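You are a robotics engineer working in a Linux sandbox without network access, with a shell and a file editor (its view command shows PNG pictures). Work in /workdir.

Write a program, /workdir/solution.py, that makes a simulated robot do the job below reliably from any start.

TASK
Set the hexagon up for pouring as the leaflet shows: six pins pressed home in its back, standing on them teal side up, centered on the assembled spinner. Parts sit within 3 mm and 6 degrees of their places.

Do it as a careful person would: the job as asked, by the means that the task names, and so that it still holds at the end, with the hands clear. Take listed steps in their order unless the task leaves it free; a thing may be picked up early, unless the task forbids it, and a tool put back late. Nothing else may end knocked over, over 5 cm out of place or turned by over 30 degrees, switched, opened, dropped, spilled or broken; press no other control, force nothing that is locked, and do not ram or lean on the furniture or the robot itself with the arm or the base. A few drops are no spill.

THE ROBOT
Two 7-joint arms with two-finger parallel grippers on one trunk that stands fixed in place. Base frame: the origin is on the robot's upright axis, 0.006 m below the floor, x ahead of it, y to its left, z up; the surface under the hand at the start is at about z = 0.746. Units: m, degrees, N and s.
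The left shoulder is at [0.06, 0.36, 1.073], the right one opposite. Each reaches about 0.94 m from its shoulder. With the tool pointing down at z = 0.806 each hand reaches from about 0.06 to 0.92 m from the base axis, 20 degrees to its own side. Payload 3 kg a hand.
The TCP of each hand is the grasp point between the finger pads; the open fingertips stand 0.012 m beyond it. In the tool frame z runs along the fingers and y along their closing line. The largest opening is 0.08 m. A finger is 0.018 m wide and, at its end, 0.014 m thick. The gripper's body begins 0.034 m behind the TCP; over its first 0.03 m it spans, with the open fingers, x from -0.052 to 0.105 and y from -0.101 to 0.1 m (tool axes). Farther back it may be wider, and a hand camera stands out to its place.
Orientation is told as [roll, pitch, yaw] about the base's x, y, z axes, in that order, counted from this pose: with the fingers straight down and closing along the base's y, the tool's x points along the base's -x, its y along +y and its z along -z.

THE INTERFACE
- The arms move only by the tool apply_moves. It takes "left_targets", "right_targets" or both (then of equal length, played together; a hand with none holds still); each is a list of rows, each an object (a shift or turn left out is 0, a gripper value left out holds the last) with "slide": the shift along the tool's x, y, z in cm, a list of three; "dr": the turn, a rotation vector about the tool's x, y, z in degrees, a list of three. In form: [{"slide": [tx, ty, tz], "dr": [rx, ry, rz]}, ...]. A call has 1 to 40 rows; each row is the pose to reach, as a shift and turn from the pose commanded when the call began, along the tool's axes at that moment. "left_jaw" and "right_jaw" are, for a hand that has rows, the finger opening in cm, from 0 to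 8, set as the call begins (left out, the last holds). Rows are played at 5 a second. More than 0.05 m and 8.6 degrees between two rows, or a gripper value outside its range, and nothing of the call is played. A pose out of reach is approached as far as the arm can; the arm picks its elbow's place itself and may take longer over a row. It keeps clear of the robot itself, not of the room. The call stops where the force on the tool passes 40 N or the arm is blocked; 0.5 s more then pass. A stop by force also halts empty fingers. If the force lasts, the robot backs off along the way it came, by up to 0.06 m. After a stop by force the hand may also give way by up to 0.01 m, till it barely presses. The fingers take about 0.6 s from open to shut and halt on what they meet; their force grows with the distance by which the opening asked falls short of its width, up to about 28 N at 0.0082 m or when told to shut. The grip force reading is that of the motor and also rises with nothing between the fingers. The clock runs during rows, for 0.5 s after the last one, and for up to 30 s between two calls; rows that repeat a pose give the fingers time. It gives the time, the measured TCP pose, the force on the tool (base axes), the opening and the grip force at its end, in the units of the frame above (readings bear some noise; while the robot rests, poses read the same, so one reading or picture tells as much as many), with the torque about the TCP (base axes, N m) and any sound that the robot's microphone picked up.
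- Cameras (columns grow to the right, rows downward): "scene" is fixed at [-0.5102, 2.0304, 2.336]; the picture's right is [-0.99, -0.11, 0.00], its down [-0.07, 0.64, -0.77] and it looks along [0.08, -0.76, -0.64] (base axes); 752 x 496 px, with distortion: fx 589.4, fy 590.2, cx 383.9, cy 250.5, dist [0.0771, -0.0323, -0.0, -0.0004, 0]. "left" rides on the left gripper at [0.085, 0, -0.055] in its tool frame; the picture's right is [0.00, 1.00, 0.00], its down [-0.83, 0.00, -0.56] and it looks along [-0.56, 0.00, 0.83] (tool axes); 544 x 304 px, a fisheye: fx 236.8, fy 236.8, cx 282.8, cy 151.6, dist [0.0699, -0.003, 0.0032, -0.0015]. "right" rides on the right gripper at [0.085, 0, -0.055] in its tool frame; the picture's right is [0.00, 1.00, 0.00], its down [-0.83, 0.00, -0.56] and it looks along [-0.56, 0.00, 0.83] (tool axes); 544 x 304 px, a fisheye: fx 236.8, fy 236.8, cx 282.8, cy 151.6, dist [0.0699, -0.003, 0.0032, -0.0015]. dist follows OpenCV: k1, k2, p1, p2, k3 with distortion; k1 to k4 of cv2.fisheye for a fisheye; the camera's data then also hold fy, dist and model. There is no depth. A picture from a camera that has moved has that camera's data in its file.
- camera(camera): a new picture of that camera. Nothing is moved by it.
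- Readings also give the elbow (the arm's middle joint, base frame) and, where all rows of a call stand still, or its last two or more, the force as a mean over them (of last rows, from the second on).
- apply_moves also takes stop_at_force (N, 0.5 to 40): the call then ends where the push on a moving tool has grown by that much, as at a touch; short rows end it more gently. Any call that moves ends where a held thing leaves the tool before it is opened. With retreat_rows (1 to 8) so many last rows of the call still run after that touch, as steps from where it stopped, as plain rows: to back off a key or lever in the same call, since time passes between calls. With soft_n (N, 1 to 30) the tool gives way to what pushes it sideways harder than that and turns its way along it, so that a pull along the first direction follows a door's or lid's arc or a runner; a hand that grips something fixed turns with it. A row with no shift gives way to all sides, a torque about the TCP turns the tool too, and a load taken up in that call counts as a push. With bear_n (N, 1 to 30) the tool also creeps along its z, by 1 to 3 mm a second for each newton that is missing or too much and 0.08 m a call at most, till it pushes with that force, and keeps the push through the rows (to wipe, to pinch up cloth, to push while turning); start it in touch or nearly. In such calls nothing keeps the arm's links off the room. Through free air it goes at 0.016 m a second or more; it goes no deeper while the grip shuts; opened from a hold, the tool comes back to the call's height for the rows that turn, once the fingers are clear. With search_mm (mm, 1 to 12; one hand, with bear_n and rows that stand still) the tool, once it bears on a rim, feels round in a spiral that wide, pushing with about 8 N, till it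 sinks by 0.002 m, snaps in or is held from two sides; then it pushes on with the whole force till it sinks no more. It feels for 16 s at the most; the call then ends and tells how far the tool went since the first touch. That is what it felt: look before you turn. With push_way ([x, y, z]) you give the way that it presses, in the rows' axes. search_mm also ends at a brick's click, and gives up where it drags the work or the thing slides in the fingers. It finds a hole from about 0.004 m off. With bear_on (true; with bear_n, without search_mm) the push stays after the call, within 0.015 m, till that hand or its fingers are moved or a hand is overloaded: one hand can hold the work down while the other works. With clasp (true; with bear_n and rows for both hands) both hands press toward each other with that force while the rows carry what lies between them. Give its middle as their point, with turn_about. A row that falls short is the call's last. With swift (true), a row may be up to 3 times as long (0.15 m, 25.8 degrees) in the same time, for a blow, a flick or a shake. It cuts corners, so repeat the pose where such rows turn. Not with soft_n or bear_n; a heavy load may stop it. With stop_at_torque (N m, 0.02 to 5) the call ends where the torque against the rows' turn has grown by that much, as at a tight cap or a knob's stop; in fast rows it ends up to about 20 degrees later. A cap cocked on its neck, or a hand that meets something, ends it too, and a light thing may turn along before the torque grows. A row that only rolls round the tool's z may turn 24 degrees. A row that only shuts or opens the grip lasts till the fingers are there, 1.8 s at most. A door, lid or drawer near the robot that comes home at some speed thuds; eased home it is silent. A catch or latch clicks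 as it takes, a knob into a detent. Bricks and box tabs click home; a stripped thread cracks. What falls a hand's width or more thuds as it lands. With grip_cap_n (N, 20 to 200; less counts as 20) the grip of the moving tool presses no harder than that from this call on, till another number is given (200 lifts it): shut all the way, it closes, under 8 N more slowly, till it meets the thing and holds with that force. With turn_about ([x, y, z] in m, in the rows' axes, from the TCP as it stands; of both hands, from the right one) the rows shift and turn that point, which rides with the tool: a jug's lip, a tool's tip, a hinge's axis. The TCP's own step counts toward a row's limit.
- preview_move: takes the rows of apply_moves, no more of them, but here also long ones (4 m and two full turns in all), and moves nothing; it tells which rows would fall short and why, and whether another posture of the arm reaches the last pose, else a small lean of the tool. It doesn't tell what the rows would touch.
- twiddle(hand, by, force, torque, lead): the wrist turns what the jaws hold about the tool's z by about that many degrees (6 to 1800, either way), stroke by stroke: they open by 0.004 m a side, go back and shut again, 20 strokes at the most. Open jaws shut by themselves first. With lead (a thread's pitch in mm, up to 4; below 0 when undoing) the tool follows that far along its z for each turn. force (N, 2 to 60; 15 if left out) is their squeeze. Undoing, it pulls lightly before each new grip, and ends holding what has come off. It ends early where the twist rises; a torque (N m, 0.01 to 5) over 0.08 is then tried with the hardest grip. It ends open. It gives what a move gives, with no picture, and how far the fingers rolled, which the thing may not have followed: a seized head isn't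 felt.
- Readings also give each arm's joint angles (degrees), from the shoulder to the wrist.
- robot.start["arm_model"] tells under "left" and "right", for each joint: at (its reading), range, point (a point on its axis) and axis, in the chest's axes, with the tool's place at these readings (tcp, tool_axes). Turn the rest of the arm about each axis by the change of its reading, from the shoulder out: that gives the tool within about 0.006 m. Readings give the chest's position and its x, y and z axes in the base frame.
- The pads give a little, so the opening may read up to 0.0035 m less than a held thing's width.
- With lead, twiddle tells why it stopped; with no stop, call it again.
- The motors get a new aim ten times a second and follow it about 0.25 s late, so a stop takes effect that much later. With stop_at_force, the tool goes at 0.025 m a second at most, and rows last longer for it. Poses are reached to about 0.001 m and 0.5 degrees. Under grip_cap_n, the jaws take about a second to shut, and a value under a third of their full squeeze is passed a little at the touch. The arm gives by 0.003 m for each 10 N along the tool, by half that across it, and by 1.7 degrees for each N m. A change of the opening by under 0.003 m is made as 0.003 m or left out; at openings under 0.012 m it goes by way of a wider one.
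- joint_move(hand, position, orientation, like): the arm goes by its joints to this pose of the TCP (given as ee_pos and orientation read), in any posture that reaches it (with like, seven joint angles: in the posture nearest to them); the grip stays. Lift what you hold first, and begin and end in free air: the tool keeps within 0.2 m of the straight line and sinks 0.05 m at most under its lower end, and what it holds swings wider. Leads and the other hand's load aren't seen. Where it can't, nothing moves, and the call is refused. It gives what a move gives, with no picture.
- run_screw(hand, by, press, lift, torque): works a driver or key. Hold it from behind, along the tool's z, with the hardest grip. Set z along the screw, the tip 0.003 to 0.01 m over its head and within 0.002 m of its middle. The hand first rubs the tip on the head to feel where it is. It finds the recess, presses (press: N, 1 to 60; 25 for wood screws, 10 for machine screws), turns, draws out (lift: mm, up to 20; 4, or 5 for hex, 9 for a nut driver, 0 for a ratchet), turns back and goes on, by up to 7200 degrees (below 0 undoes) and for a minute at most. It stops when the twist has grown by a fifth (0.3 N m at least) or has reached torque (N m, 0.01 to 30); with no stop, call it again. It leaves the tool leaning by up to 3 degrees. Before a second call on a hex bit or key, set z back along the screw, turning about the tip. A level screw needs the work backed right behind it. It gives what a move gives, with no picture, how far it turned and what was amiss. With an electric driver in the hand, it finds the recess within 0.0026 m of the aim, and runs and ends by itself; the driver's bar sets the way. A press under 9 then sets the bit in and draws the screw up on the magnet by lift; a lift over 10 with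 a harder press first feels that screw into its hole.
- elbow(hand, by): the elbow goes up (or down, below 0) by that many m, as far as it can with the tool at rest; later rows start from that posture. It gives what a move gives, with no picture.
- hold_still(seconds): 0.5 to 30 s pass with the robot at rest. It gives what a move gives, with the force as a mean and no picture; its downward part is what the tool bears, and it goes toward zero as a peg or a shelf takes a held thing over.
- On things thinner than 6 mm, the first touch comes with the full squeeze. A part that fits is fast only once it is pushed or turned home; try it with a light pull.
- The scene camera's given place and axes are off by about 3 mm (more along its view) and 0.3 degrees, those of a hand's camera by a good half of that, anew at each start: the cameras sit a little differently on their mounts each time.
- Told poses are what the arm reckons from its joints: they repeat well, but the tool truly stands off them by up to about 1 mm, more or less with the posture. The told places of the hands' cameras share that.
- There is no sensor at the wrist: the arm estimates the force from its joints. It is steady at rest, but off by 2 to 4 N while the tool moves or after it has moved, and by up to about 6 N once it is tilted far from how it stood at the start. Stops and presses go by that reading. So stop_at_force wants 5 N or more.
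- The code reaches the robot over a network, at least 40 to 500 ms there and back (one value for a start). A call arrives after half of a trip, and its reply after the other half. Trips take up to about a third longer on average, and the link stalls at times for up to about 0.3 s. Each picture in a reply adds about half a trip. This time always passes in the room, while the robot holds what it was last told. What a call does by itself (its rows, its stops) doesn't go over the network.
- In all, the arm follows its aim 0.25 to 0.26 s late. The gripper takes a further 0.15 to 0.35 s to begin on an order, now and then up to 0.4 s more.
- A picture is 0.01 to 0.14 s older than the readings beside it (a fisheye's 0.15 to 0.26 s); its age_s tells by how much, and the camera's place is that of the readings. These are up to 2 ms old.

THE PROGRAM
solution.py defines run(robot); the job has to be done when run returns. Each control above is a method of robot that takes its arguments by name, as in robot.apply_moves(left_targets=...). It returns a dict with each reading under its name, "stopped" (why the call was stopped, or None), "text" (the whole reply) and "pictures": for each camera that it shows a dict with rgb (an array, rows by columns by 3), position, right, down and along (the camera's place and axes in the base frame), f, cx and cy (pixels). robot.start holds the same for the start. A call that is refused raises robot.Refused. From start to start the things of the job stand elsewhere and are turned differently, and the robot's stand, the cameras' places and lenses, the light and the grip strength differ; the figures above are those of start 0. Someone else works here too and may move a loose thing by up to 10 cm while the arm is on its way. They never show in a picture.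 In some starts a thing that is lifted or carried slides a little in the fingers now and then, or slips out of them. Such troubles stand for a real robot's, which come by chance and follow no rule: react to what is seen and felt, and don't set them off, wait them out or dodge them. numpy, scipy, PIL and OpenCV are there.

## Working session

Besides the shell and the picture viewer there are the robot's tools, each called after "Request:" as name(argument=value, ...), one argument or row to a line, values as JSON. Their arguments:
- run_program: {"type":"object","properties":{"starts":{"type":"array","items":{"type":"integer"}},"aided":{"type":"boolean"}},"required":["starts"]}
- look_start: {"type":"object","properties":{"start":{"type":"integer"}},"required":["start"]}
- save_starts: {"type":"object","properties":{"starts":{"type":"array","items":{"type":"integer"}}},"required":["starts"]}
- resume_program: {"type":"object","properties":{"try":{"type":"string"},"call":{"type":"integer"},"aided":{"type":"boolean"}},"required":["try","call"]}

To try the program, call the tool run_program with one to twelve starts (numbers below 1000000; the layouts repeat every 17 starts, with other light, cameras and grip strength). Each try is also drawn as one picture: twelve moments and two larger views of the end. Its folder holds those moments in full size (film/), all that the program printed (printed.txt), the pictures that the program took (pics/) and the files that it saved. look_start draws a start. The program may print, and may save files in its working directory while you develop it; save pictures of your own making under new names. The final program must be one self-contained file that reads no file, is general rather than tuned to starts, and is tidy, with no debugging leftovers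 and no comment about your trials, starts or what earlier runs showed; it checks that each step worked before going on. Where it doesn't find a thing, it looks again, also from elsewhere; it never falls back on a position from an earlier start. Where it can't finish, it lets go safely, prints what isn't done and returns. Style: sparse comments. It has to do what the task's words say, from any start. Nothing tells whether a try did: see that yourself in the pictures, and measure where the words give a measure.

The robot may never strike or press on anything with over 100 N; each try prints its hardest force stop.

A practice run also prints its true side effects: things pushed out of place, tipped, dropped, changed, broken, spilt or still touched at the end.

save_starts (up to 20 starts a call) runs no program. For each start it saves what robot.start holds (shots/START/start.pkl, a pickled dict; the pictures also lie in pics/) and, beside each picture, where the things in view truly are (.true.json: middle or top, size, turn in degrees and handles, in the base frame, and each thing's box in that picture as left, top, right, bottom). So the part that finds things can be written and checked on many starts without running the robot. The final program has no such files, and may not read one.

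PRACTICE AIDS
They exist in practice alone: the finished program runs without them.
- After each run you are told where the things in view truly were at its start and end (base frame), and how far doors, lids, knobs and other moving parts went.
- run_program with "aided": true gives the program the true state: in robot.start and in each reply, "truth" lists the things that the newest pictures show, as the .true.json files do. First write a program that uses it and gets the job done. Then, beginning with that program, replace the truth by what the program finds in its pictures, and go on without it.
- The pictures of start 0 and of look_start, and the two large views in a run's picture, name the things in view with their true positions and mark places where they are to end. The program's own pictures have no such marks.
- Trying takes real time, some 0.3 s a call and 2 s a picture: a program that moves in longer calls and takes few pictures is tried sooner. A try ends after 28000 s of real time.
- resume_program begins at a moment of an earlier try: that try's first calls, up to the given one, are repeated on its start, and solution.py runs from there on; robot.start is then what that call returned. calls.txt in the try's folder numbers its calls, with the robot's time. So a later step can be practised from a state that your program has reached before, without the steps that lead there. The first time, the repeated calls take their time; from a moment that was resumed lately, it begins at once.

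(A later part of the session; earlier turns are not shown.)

```bash
cd /workdir && cat src/c_kit.py
```

```text
# ---------------------------------------------------------------- finding the parts
# Sizes are in mm for a kit of scale 1.

APOTHEM, BORDER, RECESS, RECESS_DEEP, THICK, HOLES, STILT = 85.0, 77.8, 60.0, 12.0, 16.3, 83.4, 15.6
PLATTER_R, PLATTER_WALL, PLATTER_RIM, PLATTER_FLOOR = 111.0, 4.0, 7.0, 19.0
FOOT_R, FOOT_RIM, SPINDLE_TOP = 66.8, 6.5, 41.0
DISC_R, DISC_TOP, KNOB_R, KNOB = 57.5, 24.7, 13.3, 17.0
BOARD_HALF, BOARD_THICK = vec(426, 164.5, 0), 8.0
RACK_AT, RACK_HALF = vec(256.8, -121.3, 11.6), vec(116.6, 11.7, 0)
PEG_AT, LEAFLET_FROM, CLOTH_FROM = vec(-149, -101, 21), 188.0, -445.0


def ring(r, n, c=ORIGIN):
    a = np.arange(n) * 360 / n
    return c + r * heading(a), c + r * heading(a - 0.1)


def polygon(corners, n, trim=0.06):
    following = np.roll(corners, -1, 0)
    return joined([segment(a + trim * (b - a), b - trim * (b - a), n) for a, b in zip(corners, following)])


def hexagon(apothem):
    return apothem / np.cos(np.pi / 6) * heading(60 * np.arange(6))


def rectangle(half, c=ORIGIN):
    return c + half * np.array([(1, 1, 0), (-1, 1, 0), (-1, -1, 0), (1, -1, 0)])


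class Shape:
    """Edges in a level plane, so high over the board; plain points have no edge near them."""

    def __init__(self, edges, level, yaws=(0,), plain=(), response=any_edge):
        self.edges, self.level, self.yaws, self.response = joined(edges), level, yaws, response
        self.plain = np.concatenate([p for p, _ in plain]) if plain else np.zeros((0, 3))


SHAPES = {
    "platter": Shape([ring(75.5, 60), ring(91, 60)], PLATTER_FLOOR, plain=[ring(r, 16) for r in (30, 45, 60)],
                     response=dark_line),
    "hexagon": Shape([polygon(hexagon(a), 10) for a in (APOTHEM, BORDER, RECESS)], THICK, range(0, 60, 5),
                     [ring(r, 12) for r in (20, 40)]),
    "face": Shape([polygon(hexagon(APOTHEM), 14)], THICK + STILT, range(0, 60, 5), [ring(r, 16) for r in (20, 45, 70)]),
    "rim": Shape([ring(PLATTER_R, 90)[::-1]], PLATTER_FLOOR + PLATTER_RIM, response=brighter_outside),
    "foot": Shape([ring(FOOT_R, 72)], FOOT_RIM, plain=[ring(r, 20) for r in (42, 54)]),
    "disc": Shape([ring(DISC_R, 72)], DISC_TOP, plain=[ring(r, 20) for r in (36, 46)]),
    "board": Shape([polygon(rectangle(BOARD_HALF), 30, 0.02), polygon(rectangle(RACK_HALF, RACK_AT), 12)], 0,
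                   np.arange(-125, -55, 1.0)),
}


class Part:
    """A shape at a place; share tells how much of its visible edges the pictures bore out."""

    def __init__(self, shape, p, R, scale, share=0.0):
        self.shape, self.p, self.R, self.scale, self.share = shape, np.asarray(p, float), R, scale, share

    def at(self, mm):
        return self.p + np.asarray(mm) @ self.R.T * MM * self.scale

    def local(self, P):
        return (np.asarray(P) - self.p) @ self.R / (MM * self.scale)

    def edges(self):
        return self.at(self.shape.edges[0]), self.at(self.shape.edges[1])

    def in_tool(self, pose):
        return Part(self.shape, (self.p - pose[0]) @ pose[1], pose[1].T @ self.R, self.scale, self.share)

    def in_room(self, pose):
        return Part(self.shape, pose[0] + pose[1] @ self.p, pose[1] @ self.R, self.scale, self.share)

    def turned(self, S, about):
        return Part(self.shape, about + S @ (self.p - about), S @ self.R, self.scale)

    def varied(self, x):
        return Part(self.shape, self.p + x[:3], Rotation.from_rotvec(x[3:6], degrees=True).as_matrix() @ self.R,
                    self.scale + x[6])

    def fitted(self, views, reaches=(5, 3, 2, 2), rise=0.5, tilt=0.05, scale=0.002):
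        """The part where the pictures show it; the doubts are in mm, degrees and parts of 1."""
        x, share = fit_edges(views, lambda x, view: self.varied(x).edges(), np.zeros(7),
                             [10 * MM, 10 * MM, rise * MM, tilt, tilt, 4, scale], reaches, self.shape.response)
        part = self.varied(x)
        part.share = share
        return part


def on_table(board, P):
    """Whether points lie on the table before the leaflet."""
    u, v, _ = np.moveaxis(board.local(P), -1, 0)
    return (np.abs(u) < 560) & (v > -290) & (v < 215)


class Plan:
    """Pictures laid out on a level plane, as the strengths of edges in eight directions."""
    CELL, LOW, HIGH = 2 * MM, vec(0.2, -0.72), vec(1.0, 0.8)

    def __init__(self, views, z):
        grid = np.stack(np.meshgrid(*map(np.arange, self.LOW, self.HIGH, [self.CELL] * 2), z, indexing="ij"), -1)[:, :, 0]
        self.grid, total, weight = grid, 0, 1e-6
        for view in views:
            uv = view.project(grid)
            image = np.log(sample(view.rgb, uv) + 20)
            gx, gy = cv2.Sobel(image, -1, 0, 1), cv2.Sobel(image, -1, 1, 0)
            xx, xy, yy = [cv2.transform(a * b, np.ones((1, 3))) for a, b in ((gx, gx), (gx, gy), (gy, gy))]
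            g = np.sqrt(np.abs([c * c * xx + 2 * c * s * xy + s * s * yy for c, s, _ in heading(np.arange(8) * 22.5).tolist()]))
            w = view.sees(uv, 4) * (0.3 / np.linalg.norm(grid - view.p, axis=2).astype(np.float32)) ** 6
            total, weight = total + w * np.tanh(np.maximum(g - 1.5 * np.roll(g, 4, 0), 0) / 0.6), weight + w
        self.seen = (weight > 2e-3).astype(np.float32)
        self.edges = [cv2.dilate(e * self.seen, np.ones((3, 3), np.uint8)) for e in total / weight]

    def mean(self, maps, points, ways):
        cells = np.round(points[:, :2] / self.CELL).astype(int)
        pad, (h, w) = np.abs(cells).max(), self.seen.shape
        maps, seen = [np.pad(m, pad) for m in maps], np.pad(self.seen, pad)
        total = sum(maps[way][i:i + h, j:j + w] for (i, j), way in zip(cells + pad, ways))
        return total / np.maximum(sum(seen[i:i + h, j:j + w] for i, j in cells + pad), 0.7 * len(cells))

    def search(self, shape, scale, taken=(), board=None):
        """The best place for a shape outside the taken circles, with its score as the share."""
        bias = np.zeros_like(self.seen)
        if len(shape.plain):
            bias -= self.mean([np.max(self.edges, 0)], shape.plain * MM * scale, [0] * len(shape.plain))
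        for c, r in taken:
            bias[np.linalg.norm((self.grid - c)[..., :2], axis=2) < r] = -9
        if board:
            bias[~on_table(board, self.grid)] = -9
        found = []
        for yaw in shape.yaws:
            P, Q = (points[::2] for points in Part(shape, ORIGIN, turn(UP, yaw), scale).edges())
            ways = np.round(np.arctan2(*(Q - P)[:, 1::-1].T) * 8 / np.pi + 4).astype(int) % 8
            score = self.mean(self.edges, P, ways) + bias
            best = np.unravel_index(score.argmax(), score.shape)
            found.append(Part(shape, self.grid[best].copy(), turn(UP, yaw), scale, float(score[best])))
        return max(found, key=lambda part: part.share)


def pad_edges(opening):
    """The black pads' outline as the hand's camera sees it, in the tool's frame."""
    x, y, back, tip = 9.6, 9.2, -4.6, 9.3
    edges = [((x, y, back + 2), (x, y, tip - 2)), ((x, 7, tip), (x, 2, tip)), ((-x, 2, back), (-x, 7, back)),
             ((3 - x, y, back), (x - 2, y, back)), ((-x, 0.7, back + 5), (-x, 0.7, back + 1))]
    edges = np.array(edges) * MM + vec(0, opening / 2, 0)
    return joined([segment(b, a, 6) for a, b in edges] + [segment(a, b, 6) for a, b in edges * vec(1, -1, 1)])


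def seat_camera(views, mount):
    """Shifts the camera's mount until the open pads are drawn where the pictures show them."""
    def model(shift, view):
        view.remount(np.r_[shift, mount[3:]])
        return tuple(view.tool[0] + P @ view.tool[1].T for P in pad_edges(view.opening))

    def contrast(shift):
        uv, ahead = (views[0].project(P) for P in model(shift, views[0]))
        n = unit(ahead - uv)[:, ::-1] * vec(2, -2)
        outside, inside = np.log(sample(views[0].grey, np.stack([uv + n, uv - n])) + 15)
        return np.minimum(outside - inside, 0.7).sum()

    blinds = [v.blind for v in views]
    for v in views:
        v.blind = np.zeros_like(v.blind)
    guess = max(np.mgrid[-6:7, -6:7, -9:10:3].reshape(3, -1).T * MM, key=contrast)
    shift, share = fit_edges(views, model, guess, [10 * MM] * 3, (3, 2, 2), brighter_outside)
    for v, blind in zip(views, blinds):
        v.blind = blind
    return shift if share > 0.5 else mount[:3]


def calibrate(views, part):
    """Finds how a camera sits on its hand, along with the place and size of the part that it shows."""
    def seen_with(x, view):
        view.remount(np.r_[mount[:3], x[7:]])
        return part.varied(x).edges()

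    mount, x = np.zeros(6), np.zeros(10)
    sigma = [10 * MM] * 3 + [0.2, 0.2, 3, 0.05] + [0.003] * 3
    for reaches in ((9, 7, 5, 3), (3, 2), (2, 2)):
        mount[:3] = seat_camera(views, mount)
        x, share = fit_edges(views, seen_with, x, sigma, reaches, part.shape.response)
        mount[3:] = x[7:]
    part = part.varied(x)
    part.share = share
    return mount, part
```

```bash
cd /workdir && cat src/d_pins.py src/e_bench.py
```

```text
# ---------------------------------------------------------------- finding pins

HEAD, NEEDLE, PIN_R = 16.0, 8.0, 7.0
PIN_PROFILE = [(0.2, 5.8), (1.2, 6.1), (3.2, 6.1), (4.4, 4.0), (11.7, 4.0), (14.9, 6.4), (15.8, 6.4)]


def distance_table(profile):
    """Signed distance to the head's surface, over the length from its top (-20 to 36) and the radius."""
    grid = np.stack(np.meshgrid(np.arange(-20, 36, 0.1), np.arange(0, 30, 0.1)), -1)
    points = np.array([(0, 0)] + profile + [(profile[-1][0], 0)], float)
    gap = np.inf
        t = np.clip((grid - a) @ (b - a) / norm(b - a) ** 2, 0, 1)
        gap = np.minimum(gap, np.linalg.norm(grid - a - t[..., None] * (b - a), axis=-1))
    inside = grid[..., 1] < np.interp(grid[..., 0], *np.array(profile).T, left=0, right=0)
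    return np.where(inside, -gap, gap).astype(np.float32)


PIN_TABLE = distance_table(PIN_PROFILE)


class Pin:
    """c is the middle of the head and n points along the needle; miss is None until it is measured."""

    def __init__(self, c, n, scale, miss=0.0):
        self.c, self.n, self.scale, self.miss = np.asarray(c, float), unit(n), scale, miss

    def at(self, mm):
        """The point on the axis so far from the head's top."""
        return self.c + self.n * (mm - HEAD / 2) * MM * self.scale

    def extremes(self):
        """Points round both flanges, and the needle's tip."""
        rim = heading(np.arange(0, 360, 30)) @ axes(self.n, vec(0.6, 0.8, 0.1)).T * PIN_R * MM * self.scale
        return np.vstack([self.at(0) + rim, self.at(HEAD) + rim, self.at(HEAD + NEEDLE)])

    def outline(self):
        """Upright cylinders that hold the pin: middle, radius in mm and top."""
        if self.miss is None:
            return [(self.c, 20, self.c[2] + 0.012)]
        top = self.extremes()[:, 2].max()
        return [(self.at(4), 8, top), (self.at(12), 8, top), (self.at(21), 3, top)]

    def silhouette(self, origin, rays, soft, bloat=0.0):
        w = (origin + rays * (rays @ (self.c - origin))[:, None] - self.c) / (MM * self.scale)
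        t = np.arange(-10.5, 10.6, 0.7)
        a = (w @ self.n)[:, None] + (rays @ self.n)[:, None] * t
        r = np.sqrt(np.maximum((w * w).sum(1)[:, None] + t * t - a * a, 0))
        gap = sample(PIN_TABLE, np.stack([a + HEAD / 2 + 20, r], -1) * 10).min(1)
        return 0.5 - 0.5 * np.tanh((gap - bloat) / soft)


def red_above_ground(view, size):
    """How much redder a picture is than the ground around things of up to size pixels."""
    disc = cv2.getStructuringElement(cv2.MORPH_ELLIPSE, (int(size) | 1,) * 2)
    return view.red - cv2.morphologyEx(cv2.blur(view.red, (3, 3)), cv2.MORPH_OPEN, disc)


def red_spots(view, z):
    """Rays to the pin-sized red spots of a picture, for pins at about the height z."""
    lift = red_above_ground(view, np.clip(22 * MM * view.f[0] / (view.p[2] - z), 11, 51))
    count, labels, stats, middles = cv2.connectedComponentsWithStats(((lift > 0.22) & ~view.blind).astype(np.uint8))
    spots = []
    for i in range(1, count):
        place = view.on_plane(middles[i], z)
        area = stats[i, 4] * (norm(place - view.p) / view.f[0] / MM) ** 2
        if 50 < area < 900 and stats[i, 4] > 8 and view.sees(middles[i], 4) and norm(place - view.p) < 0.7 \
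                and lift[labels == i].max() > 0.33 and np.median(view.rgb[labels == i, 0]) > 25:
            spots.append(place)
    return spots


class Patch:
    """The part of a picture around a pin, as rays and how red each is from 0 to 1."""

    def __init__(self, view, c, radius=15 * MM):
        pixel = norm(c - view.p) / view.f[0]
        reach = int(radius / pixel)
        uv = np.mgrid[-reach:reach + 1, -reach:reach + 1].reshape(2, -1).T
        uv = uv[(np.linalg.norm(uv, axis=1) <= reach) & (uv.sum(1) % 2 == 0)] + np.round(view.project(c)).astype(int)
        self.uv = uv[view.sees(uv, 0)]
        red = view.red[self.uv[:, 1], self.uv[:, 0]] if len(self.uv) > 50 else np.zeros(len(self.uv))
        self.shows_pin = len(red) > 50 and np.percentile(red, 95) - np.percentile(red, 35) > 0.3
        if self.shows_pin:
            middle = (np.percentile(red, 95) + np.percentile(red, 35)) / 2
            ground, pin = np.percentile(red[red < middle], 70), np.percentile(red[red > middle], 35)
            # A shiny face is pale, but still rosier than wood or grey.
            rosy = view.rosy[self.uv[:, 1], self.uv[:, 0]]
            rosy = (rosy - max(np.percentile(rosy[red <= ground], 80), -0.05) - 0.12) / 0.12
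            self.share = np.clip(np.maximum((red - ground) / (pin - ground), rosy), 0, 1)
        self.origin, self.rays, self.soft = view.p, view.rays(self.uv), 1.1 * pixel / MM

    def middle(self):
        return unit(self.share ** 2 @ self.rays)

    def errors(self, pin, bloat=0.0):
        return pin.silhouette(self.origin, self.rays, self.soft, bloat) - self.share


def refine_pin(patches, pin, sigma, rounds=8):
    """Fits a pin to its red silhouettes; sigma holds the doubts in its place (x, y, z) and in its direction."""
    side = unit(np.cross(pin.n, UP + vec(1e-3, 2e-3, 0)))
    sigma = np.r_[sigma, 0.2]

    def varied(y):
        x = y * sigma
        return Pin(pin.c + x[:3], pin.n + x[3] * side + x[4] * np.cross(side, pin.n), pin.scale), x[5]

    def errors(y):
        return np.concatenate([p.errors(*varied(y)) for p in patches])

    y = np.zeros(6)
    steps = vec(0.1 * MM, 0.1 * MM, 0.1 * MM, 0.015, 0.015, 0.1) / sigma
    for _ in range(rounds):
        r = errors(y)
        J = np.column_stack([(errors(y + d) - r) / d.sum() for d in np.diag(steps)])
        w = 6 / (1 + (r / 0.5) ** 2)
        dy = np.linalg.solve(J.T @ (J * w[:, None]) + np.eye(6), J.T @ (w * r) + y)
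        y -= dy
        if np.abs(dy / steps).max() < 0.3:
            break
    best = varied(y)[0]
    best.miss = float((errors(y) ** 2).sum() / sum(p.share.sum() for p in patches))
    return best


def needle_shows(views, pin):
    """How clearly a thin line stands out from the ground where the needle would be."""
    total = 0.0
    for view in views:
        along = np.array([pin.at(a) for a in np.arange(HEAD + 2, HEAD + NEEDLE - 1.5, 0.5)])
        across = np.arange(-3, 3.1, 0.5)[:, None, None] * unit(np.cross(pin.n, pin.c - view.p)) * MM
        profile = np.log(sample(view.rgb, view.project(along + across)).mean(1) + 10)
        a, middle, b = profile[:-8], profile[4:-4], profile[8:]
        total += (np.linalg.norm(middle - (a + b) / 2, axis=1) - np.linalg.norm(a - b, axis=1) / 2).max()
    return total / len(views)


def crossing(origins, rays, near, weight=0.02):
    """The point nearest to some lines, drawn a little toward near."""
    across = [np.eye(3) - np.outer(d, d) for d in rays]
    return np.linalg.solve(sum(across) + weight ** 2 * np.eye(3),
                           sum(A @ o for A, o in zip(across, origins)) + weight ** 2 * near)


def find_pin(views, near, scale):
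    """The pin near a point, however it lies, from pictures taken from different places."""
    c = near
    for radius in (20 * MM, 15 * MM, 15 * MM):
        patches = [Patch(v, c, radius) for v in views]
        if not all(p.shows_pin for p in patches):
            return None
        c = crossing([p.origin for p in patches], [p.middle() for p in patches], c)
    ways = [UP, -UP] + [heading(a) + UP * rise for rise in (0, 0.8, -0.8) for a in range(0, 360, 40 if rise else 20)]
    ways.sort(key=lambda n: sum((p.errors(Pin(c, n, scale)) ** 2).sum() for p in patches))
    sigma = [3 * MM] * 3 + [0.5] * 2
    fits = [refine_pin(patches, Pin(c, n, scale), sigma, 5) for n in ways[:3]]
    best = min(fits, key=lambda pin: pin.miss)
    fits = [refine_pin(patches, Pin(best.c, sign * best.n, scale), sigma) for sign in (1, -1)]
    return min(fits, key=lambda pin: pin.miss - 0.1 * needle_shows(views, pin))


# ---------------------------------------------------------------- the bench

PARK = {h: (vec(0.4, 0.56 * SIDE[h], 1.05), down(0)) for h in HANDS}
TIERS = {"platter": [(PLATTER_R, 0)],
         "foot": [(FOOT_R + 1, 6), (48, 12), (20, 17), (7, SPINDLE_TOP - FOOT_RIM)],
         "disc": [(DISC_R + 1, 0), (KNOB_R + 1, KNOB)]}
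BAR_WAYS = heading(30 + 60 * np.arange(6))
HOLE_PLACES = HOLES * heading(60 * np.arange(6))


def hand_points(opening):
    """Points on the hand, in the tool's frame, each with the room in mm that it wants beside it."""
    half = opening / MM / 2
    fingers = [(x, side * (half + y * thick), z, 0) for side in (-1, 1) for z, thick in ((12, 14), (-3, 15), (-18, 21))
               for x in (-9, -3, 3, 9) for y in (0, 0.5, 1)]
    body = [(x, y, z, 10) for x in (-18, 18) for y in np.linspace(-95, 95, 10) for z in (-34, -90)]
    rest = [(x, y, z, 15) for x, z in ((-48, -44), (-48, -82), (55, -45), (92, -47), (95, -75)) for y in (-20, 20)]
    wrist = [(55 * x, 55 * y, z, 15) for x, y, _ in heading(np.arange(0, 360, 60)) for z in (-130, -220)]
    points = np.array(fingers + body + rest + wrist)
    return points[:, :3] * MM, points[:, 3]


class Bench:
    """What is known of the work, and safe ways to move and look over it."""

    def __init__(self, robot):
        self.rig = Rig(robot)
        self.parts, self.pins, self.filled = {}, [], [False] * 6
        self.top, self.scale = 0.748, 1.0
        self.held, self.widths = {h: None for h in HANDS}, {h: 0.0 for h in HANDS}
        self.surveys = self.setbacks = 0

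    # -- room to move

    def solids(self, P, skip=()):
        """For each thing, in mm: how far the points are beside it, and how far over its top."""
        board = self.parts["board"].local(P)
        u, v, h = np.moveaxis(board, -1, 0)
        yield -1e3 + 0 * h, h + BOARD_THICK
        yield (np.abs(board) - BOARD_HALF)[..., :2].max(-1), h
        yield (np.abs(board - RACK_AT) - RACK_HALF)[..., :2].max(-1), h - RACK_AT[2]
        yield np.hypot(u - PEG_AT[0], v - PEG_AT[1]) - 8, h - PEG_AT[2]
        yield np.maximum(LEAFLET_FROM + 0.3 * h - v, np.abs(u) - 300), h - 280
        yield np.maximum(u - CLOTH_FROM + 0.5 * h, -40 - v), h - 125
        for name in set(self.parts) - {"board", *skip}:
            q = self.parts[name].local(P)
            if name == "hexagon":
                out = (q @ BAR_WAYS.T).max(-1)
                yield np.maximum(out - APOTHEM, RECESS - out), q[..., 2]
                yield out - APOTHEM, q[..., 2] + RECESS_DEEP
                for hole in HOLE_PLACES[self.filled]:
                    yield np.linalg.norm((q - hole)[..., :2], axis=-1) - PIN_R, q[..., 2] - HEAD
            if name == "face":
                yield (q @ BAR_WAYS.T).max(-1) - APOTHEM, q[..., 2]
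            radius = np.hypot(q[..., 0], q[..., 1])
            if name == "platter":
                yield np.maximum(radius - PLATTER_R, PLATTER_R - PLATTER_WALL - radius), q[..., 2] - PLATTER_RIM
            for r, top in TIERS.get(name, ()):
                yield radius - r, q[..., 2] - top
        for pin in () if "pins" in skip else self.pins:
            if pin not in skip:
                for c, r, top in pin.outline():
                    yield np.linalg.norm((P - c)[..., :2], axis=-1) / MM - r, (P[..., 2] - top) / MM

    def clearance(self, P, room=0, skip=()):
        """The least gap in mm between a set of points and the things; a gap in height counts threefold."""
        return np.min([np.maximum(beside - room, 3 * over).min(-1) for beside, over in self.solids(P, skip)], 0)

    def hand_clearance(self, poses, opening, skip=()):
        points, room = hand_points(opening)
        return self.clearance(np.array([p + points @ R.T for p, R in poses]), room, skip)

    def ground(self, p):
        """The height of what a thing at p would lie on."""
        gaps = [over for beside, over in self.solids(p, ["pins"]) if beside < 0 < over]
        return p[2] - min(gaps, default=0) * MM * self.scale

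    def open_spot(self):
        """A place on the board that is far from all things and that both hands reach well."""
        places = self.parts["board"].at(np.mgrid[-300:301:15, -120:121:15, 1:2].reshape(3, -1).T)
        room = np.min([np.where(over < 0, beside, 60) for beside, over in self.solids(places)], 0)
        stretch = np.max([np.linalg.norm((places - SHOULDER[h])[:, :2], axis=1) for h in HANDS], 0) / MM
        v = self.parts["board"].local(places)[:, 1]
        score = np.minimum(room, BOARD_HALF[1] - 15 - np.abs(v)).clip(None, 55) + 0.06 * v.clip(None, 20)
        score -= 0.02 * stretch + (stretch - 720).clip(0)
        return at_height(places[score.argmax()], self.top)

    # -- moving

    def follow(self, hand, path, jaw=None):
        stopped = self.rig.play({hand: path}, {hand: jaw})
        if stopped:
            raise Trouble(f"the {hand} hand was stopped: {stopped}")

    def go(self, hand, poses, jaw=None, step=0.04, rest=1, about=ORIGIN, within=2.5 * MM):
        """Moves through poses; if the last is not met within so much, once more from where the hand reads."""
        for _ in range(2):
            path = self.rig.route(hand, poses, step, about)
            self.follow(hand, path + path[-1:] * rest, jaw)
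            p, R = self.rig.pose(hand)
            if max(norm(p - path[-1][0]), angle_between(R, path[-1][1]) * MM) < within:
                return
            self.rig.aim[hand], poses, step, within = (p, R), poses[-1:], 0.005, np.inf

    def step_by(self, hand, d, **options):
        p, R = self.rig.aim[hand]
        self.go(hand, [(p + d, R)], **options)

    def go_exactly(self, hand, p, R, **options):
        self.go(hand, [(p, R)], within=0.4 * MM, **options)

    def fly(self, hand, p, R, jaw=None, under=0.015, rest=1):
        """Goes to a pose by the lowest clear way; the load may reach so far under the hand."""
        p0, R0 = self.rig.aim[hand]
        for height in (0, 0.07, 0.11, 0.16, 0.22):
            z = self.top + height
            rise, over = (at_height(p0, max(p0[2], z)), R0), (at_height(p, max(p[2], z)), R)
            way = [(q - UP * under, Q) for q, Q in self.rig.line(hand, *over, 0.025, rise)]
            if self.hand_clearance(way, max(self.rig.opening(hand), jaw or 0)).min() > 20:
                break
        self.go(hand, [rise] * bool(z > p0[2]) + [over] + [(p, R)] * bool(z > p[2]), jaw, rest=rest)

    def park(self, hand):
        """Takes a hand up and out of the way. An arm at the end of a joint may get free by leaning the tool."""
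        rig, home = self.rig, PARK[hand][0]
        for lean in (0, 30, -60):
            p, R = rig.aim[hand]
            R = turn(np.cross(p - SHOULDER[hand], UP), lean) @ R
            up = eased(hand, at_height(p, max(p[2], self.top + 0.19)), R), R
            stopped = norm(p - home) > 0.02 and rig.play({hand: rig.route(hand, [up, PARK[hand]])})
            if (stopped or rig.wound_up(hand)) and rig.pose(hand)[0][2] > self.top + 0.18:
                rig.unwind(hand, home)
            if norm(rig.pose(hand)[0] - home) < 0.03:
                return
        raise Trouble(f"the {hand} hand can't get out of the way")

    def work_with(self, hand):
        self.park(other(hand))

    def lower(self, hand, p, force=8):
        """Goes gently to p or until the hand touches something; returns how far short it ended."""
        self.rig.move(hand, p, step=0.005, stop_at_force=force)
        return norm(self.rig.pose(hand)[0] - p)

    def ease(self, hand):
        """Takes the push off a hand without moving it."""
        self.rig.move(hand, *self.rig.pose(hand), step=0.005)

    def best_pose(self, hand, poses, opening, skip=(), costs=0.0, enough=4.5):
        """Of poses to work in, the one in reach with the most room less its cost: (pose, score)."""
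        room = self.hand_clearance(poses, opening, skip)
        fit = [gap > 1.2 and in_reach(hand, p, R) and in_reach(hand, p + 0.05 * UP, R) for gap, (p, R) in zip(room, poses)]
        strain = np.array([100 * apart(p, eased(hand, p + 0.05 * UP, R)) for p, R in poses])
        score = np.where(fit, np.minimum(room, enough) - costs - strain, -np.inf)
        return (poses[score.argmax()] if any(fit) else None), score.max()

    def pick(self, hand, pose, opening, widths, depth=0.016, name=None, squeeze=0.0):
        """Comes down on a thing and shuts the jaws, which have to end between two widths."""
        p, R = pose
        before = p - depth * R[:, 2]
        self.work_with(hand)
        self.fly(hand, before + 0.02 * UP, R, opening, under=0.005, rest=2 * bool(name))
        if name:
            seen = self.parts[name].fitted([self.rig.look(hand)], (6, 4, 3, 2))
            log("last look", name, np.round((seen.p - self.parts[name].p) / MM, 1), round(seen.share, 2))
            if seen.share < 0.5 or apart(seen.p, self.parts[name].p) > 2.5 * MM:
                raise Trouble(f"the {name} has moved")
        self.go_exactly(hand, before, R, step=0.012)
        if self.lower(hand, p) > 3 * MM:
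            raise Trouble("something is in the way of the fingers")
        if not widths[0] <= self.shut(hand, lambda: self.put_down(hand, pose), squeeze) <= widths[1]:
            raise Trouble("the fingers did not get a proper hold")

    def shut(self, hand, put_back, squeeze=0.0):
        """Grips; put_back is the way to be rid of the load should something go wrong."""
        self.held[hand], self.widths[hand] = put_back, self.rig.grip(hand, squeeze)
        log("gripped", hand, self.widths[hand])
        return self.widths[hand]

    def holds(self, hand):
        return self.held[hand] is not None and self.rig.opening(hand) > 0.7 * self.widths[hand] - 0.6 * MM

    def release(self, hand, opening):
        self.ease(hand)
        self.rig.grip(hand, opening, rows=4)
        self.held[hand] = None

    def put_down(self, hand, pose, under=0.03):
        p, R = pose
        if apart(self.rig.aim[hand][0], p) > 0.004 or angle_between(self.rig.aim[hand][1], R) > 4:
            self.fly(hand, p + UP * 0.02, R, under=under, rest=0)
        self.lower(hand, p, force=6)
        self.release(hand, min(0.08, max(0.012, self.rig.opening(hand) + 0.018)))
        self.step_by(hand, UP * 0.04, step=0.02, rest=0)

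    def let_go(self, hand, right_here):
        self.ease(hand)
        p, R = self.rig.aim[hand]
        if self.holds(hand):
            self.put_down(hand, (at_height(p, self.top), R)) if right_here else self.held[hand]()
        self.held[hand] = None
        p, R = self.rig.aim[hand]
        if p[2] < self.top + 0.12 or apart(p, self.rig.aim[other(hand)][0]) < 0.25:
            self.rig.move(hand, p - 0.04 * R[:, 2], step=0.02, rest=0)
        self.park(hand)

    def clear_hands(self):
        """Puts back what the hands hold, and takes them out of the way."""
        busy = sorted(HANDS, key=self.holds)
        for attempt in range(4):
            for hand in list(busy):
                with suppress(Trouble, self.rig.robot.Refused):
                    self.let_go(hand, right_here=attempt > 1)
                    busy.remove(hand)

    # -- looking

    def look_from(self, hand, p, R, jaw=0.08):
        """Takes a picture from a pose, or from one nearer to the shoulder if that is out of reach or too tight."""
        self.work_with(hand)
        jaw = None if self.held[hand] else jaw
        for _ in range(30):
            p = eased(hand, p, R)
            if abs(wrist_turn(hand, p, R)) > 150:
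                R = turn(UP, -10 * np.sign(wrist_turn(hand, p, R))) @ R
            elif self.hand_clearance([(p, R)], 0.08)[0] < 20:
                p = p + 0.012 * unit(at_height(SHOULDER[hand] - p, 0)) + 0.005 * UP
            else:
                break
        self.fly(hand, p, R, jaw, under=0, rest=2)
        return self.rig.look(hand)

    def look_at(self, hand, c, distance=0.22, turns=(35, -35), slant=14):
        """Pictures of a place with the hand turned in these ways, or more so where the arm is too short."""
        views = []
        for a in turns:
            yaws = bearing(c - SHOULDER[hand]) + SIDE[hand] * np.copysign(np.maximum(abs(a), (0, 60, 85)), a)
            poses = [eye(c, distance, yaw, slant) for yaw in yaws]
            views.append(self.look_from(hand, *min(poses, key=lambda pose: max(span(hand, *pose), 0.69))))
        return views

    def overview(self):
        """Pictures of the whole table from both hands, from a little elsewhere each time."""
        shift = vec(0.04, 0.05, 0) * (0, 1, -1)[self.surveys % 3]
        self.surveys += 1
        views = []
        for x, slant in ((0.42, 0), (0.66, 8)):
            poses = {h: eye(vec(x, 0.3 * SIDE[h], self.top) + shift, 0.42, 0, slant) for h in HANDS}
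            paths = {h: self.rig.line(h, *poses[h]) + [poses[h]] * 2 for h in HANDS}
            if self.rig.play(paths, {h: None if self.held[h] else 0.08 for h in HANDS}):
                raise Trouble("the hands were stopped on their way to look")
            views += [self.rig.look(h) for h in HANDS]
        return views

    def search(self, name, views, taken=(), **doubts):
        shape = SHAPES[name]
        guess = Plan(views, self.top + shape.level * MM * self.scale).search(shape, self.scale, taken)
        part = guess.fitted(views, **doubts)
        return part if guess.share > 0.4 and part.share > 0.4 else None

    def find_parts(self, views, rise):
        taken = []
        for name, r in (("board", 0), ("platter", 0.11), ("hexagon", 0.1), ("disc", 0.07), ("foot", 0.07)):
            part = self.search(name, views, taken=taken, rise=rise)
            if part is None:
                raise Trouble(f"the {name} is not to be seen")
            self.parts[name] = part
            taken.append((part.p, r))

    def survey(self):
        """Finds the kit, its size and the board's height, and how the cameras sit."""
        for hand in HANDS:
            self.step_by(hand, UP * max(0.0, 0.98 - self.rig.aim[hand][0][2]), rest=0)
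        views = self.overview()
        plans = [Plan(views, z) for z in (0.752, 0.761, 0.77, 0.779)]
        guesses = [plan.search(SHAPES["platter"], k) for plan in plans for k in (0.93, 0.97, 1.01, 1.05)]
        platter = max(guesses, key=lambda part: part.share).fitted(views, (5, 4, 3, 2, 2), rise=10, scale=0.05)
        self.top, self.scale = platter.at([0, 0, -PLATTER_FLOOR])[2], platter.scale
        self.find_parts(views, rise=2)
        found = []
        for hand, name in (("left", "platter"), ("right", "hexagon")):
            for _ in range(3):
                c = self.parts[name].p
                close = self.look_at(hand, c, 0.22, (80, 0, -80, -160), 24)
                part = self.search(name, close, rise=3) or self.parts[name]
                self.rig.mount[hand], part = calibrate(close, part)
                if part.share > 0.6 and apart(part.p, c) < 0.05:
                    break
                self.parts[name] = part
            else:
                raise Trouble(f"the {name} can't be measured")
            found.append((part.at([0, 0, -part.shape.level])[2], part.scale))
        self.top, self.scale = np.mean(found, 0)
        for view in views:
            view.remount(self.rig.mount[view.hand])
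        self.find_parts(views, rise=0.01)
        self.note_spots(views + close)

    def teal_middle(self, views):
        """The middle of a large teal patch on the table, or None."""
        grid = self.parts["board"].at(np.mgrid[-560:561:8, -290:260:8, 50:51].reshape(3, -1).T)
        patches = []
        for view in views:
            uv, solid = view.project(grid), cv2.erode(view.teal.astype(np.uint8), np.ones((19, 19), np.uint8))
            patches.append(grid[view.sees(uv) & (sample(solid, uv[None])[0] > 0)])
        points = max(patches, key=len)
        log("teal", [len(p) for p in patches])
        return middle_of_most(points) if len(points) > 60 else None

    def guesses(self, name, views):
        known = self.parts[name]
        if name == "face":
            c = self.teal_middle(views)
            return [] if c is None else [Part(known.shape, c, turn(UP, a), self.scale) for a in (0, 15, 30, 45)]
        taken = [(part.p, 0.04) for key, part in self.parts.items()
                 if {key, name} == {"foot", "disc"} and apart(part.p, known.p) > 0.03]
        heights = [*(self.top + known.shape.level * MM * self.scale + vec(-0.012, 0, 0.015, 0.03, 0.05)), known.p[2]]
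        found = [Plan(views, z).search(known.shape, self.scale, taken, self.parts["board"]) for z in heights]
        spun = [Part(known.shape, known.p, turn(UP, a), self.scale) for a in known.shape.yaws[::3]]
        return [max(found, key=lambda part: part.share)] + spun

    def hunt(self, name, views):
        """Looks for a part that has gone from its place and may lie higher, lower or aslant."""
        guesses = self.guesses(name, views)
        if not guesses:
            return None
        best = guesses[0].fitted(views)
        leans = [np.eye(3)] + [turn(heading(a), lean) for lean in (12, 28) for a in range(0, 360, 45)]
        for S, guess in product(leans, guesses):
            if best.share > 0.85:
                break
            fit = guess.turned(S, guess.p).fitted(views, (14, 12, 9, 6, 4, 3, 2), rise=12, tilt=8)
            best = fit if fit.share > best.share + 0.08 else best
        log("hunt", name, round(guesses[0].share, 2), round(best.share, 2), best.p, round(tilt_of(best.R[:, 2]), 1))
        return best if best.share > 0.4 else None

    def refind(self, name, hand, slant=14, **doubts):
        """Measures a part from close by; looks farther if it is not where it was."""
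        known = first = self.parts[name]
        for attempt in range(4):
            views = self.look_at(hand, known.p, turns=(35, -35) if attempt < 2 else (70, 0, -70), slant=slant)
            part = known.fitted(views, **doubts)
            log("refind", name, np.round((part.p - known.p) / MM, 1), round(tilt_of(part.R[:, 2]), 1), round(part.share, 2))
            found = None if part.share > 0.85 else self.hunt(name, views)
            if found and found.share > part.share:
                part = found.fitted(views, **doubts)
            if part.share > 0.65 and apart(part.p, known.p) < 0.03:
                self.parts[name] = part
                return part, views
            if attempt or part.share < 0.65:
                self.park(hand)
                found = self.hunt(name, self.overview()) or found
            self.parts[name] = known = found or first
            if tilt_of(known.R[:, 2]) > 2 or abs(known.p[2] - first.p[2]) > 2 * MM:
                doubts = dict(rise=5, tilt=4)
        self.parts[name] = first
        raise Trouble(f"the {name} can't be found")

    def note_spots(self, views, reach=np.inf, near=ORIGIN):
        """Lists red spots that no known pin accounts for as pins to be looked at."""
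        board, panel = self.parts["board"], self.parts["hexagon"]
        for view in sorted(views, key=lambda v: v.p[2]):
            known = [pin.c for pin in self.pins] + list(panel.at(HOLE_PLACES[self.filled] + UP * HEAD / 2))
            for c in red_spots(view, self.top + 0.009):
                ray = unit(c - view.p)
                new = all(norm(np.cross(k - view.p, ray)) > 0.016 for k in known)
                if new and on_table(board, c) and apart(c, near) < reach:
                    self.pins.append(Pin(c, UP, self.scale, miss=None))
```

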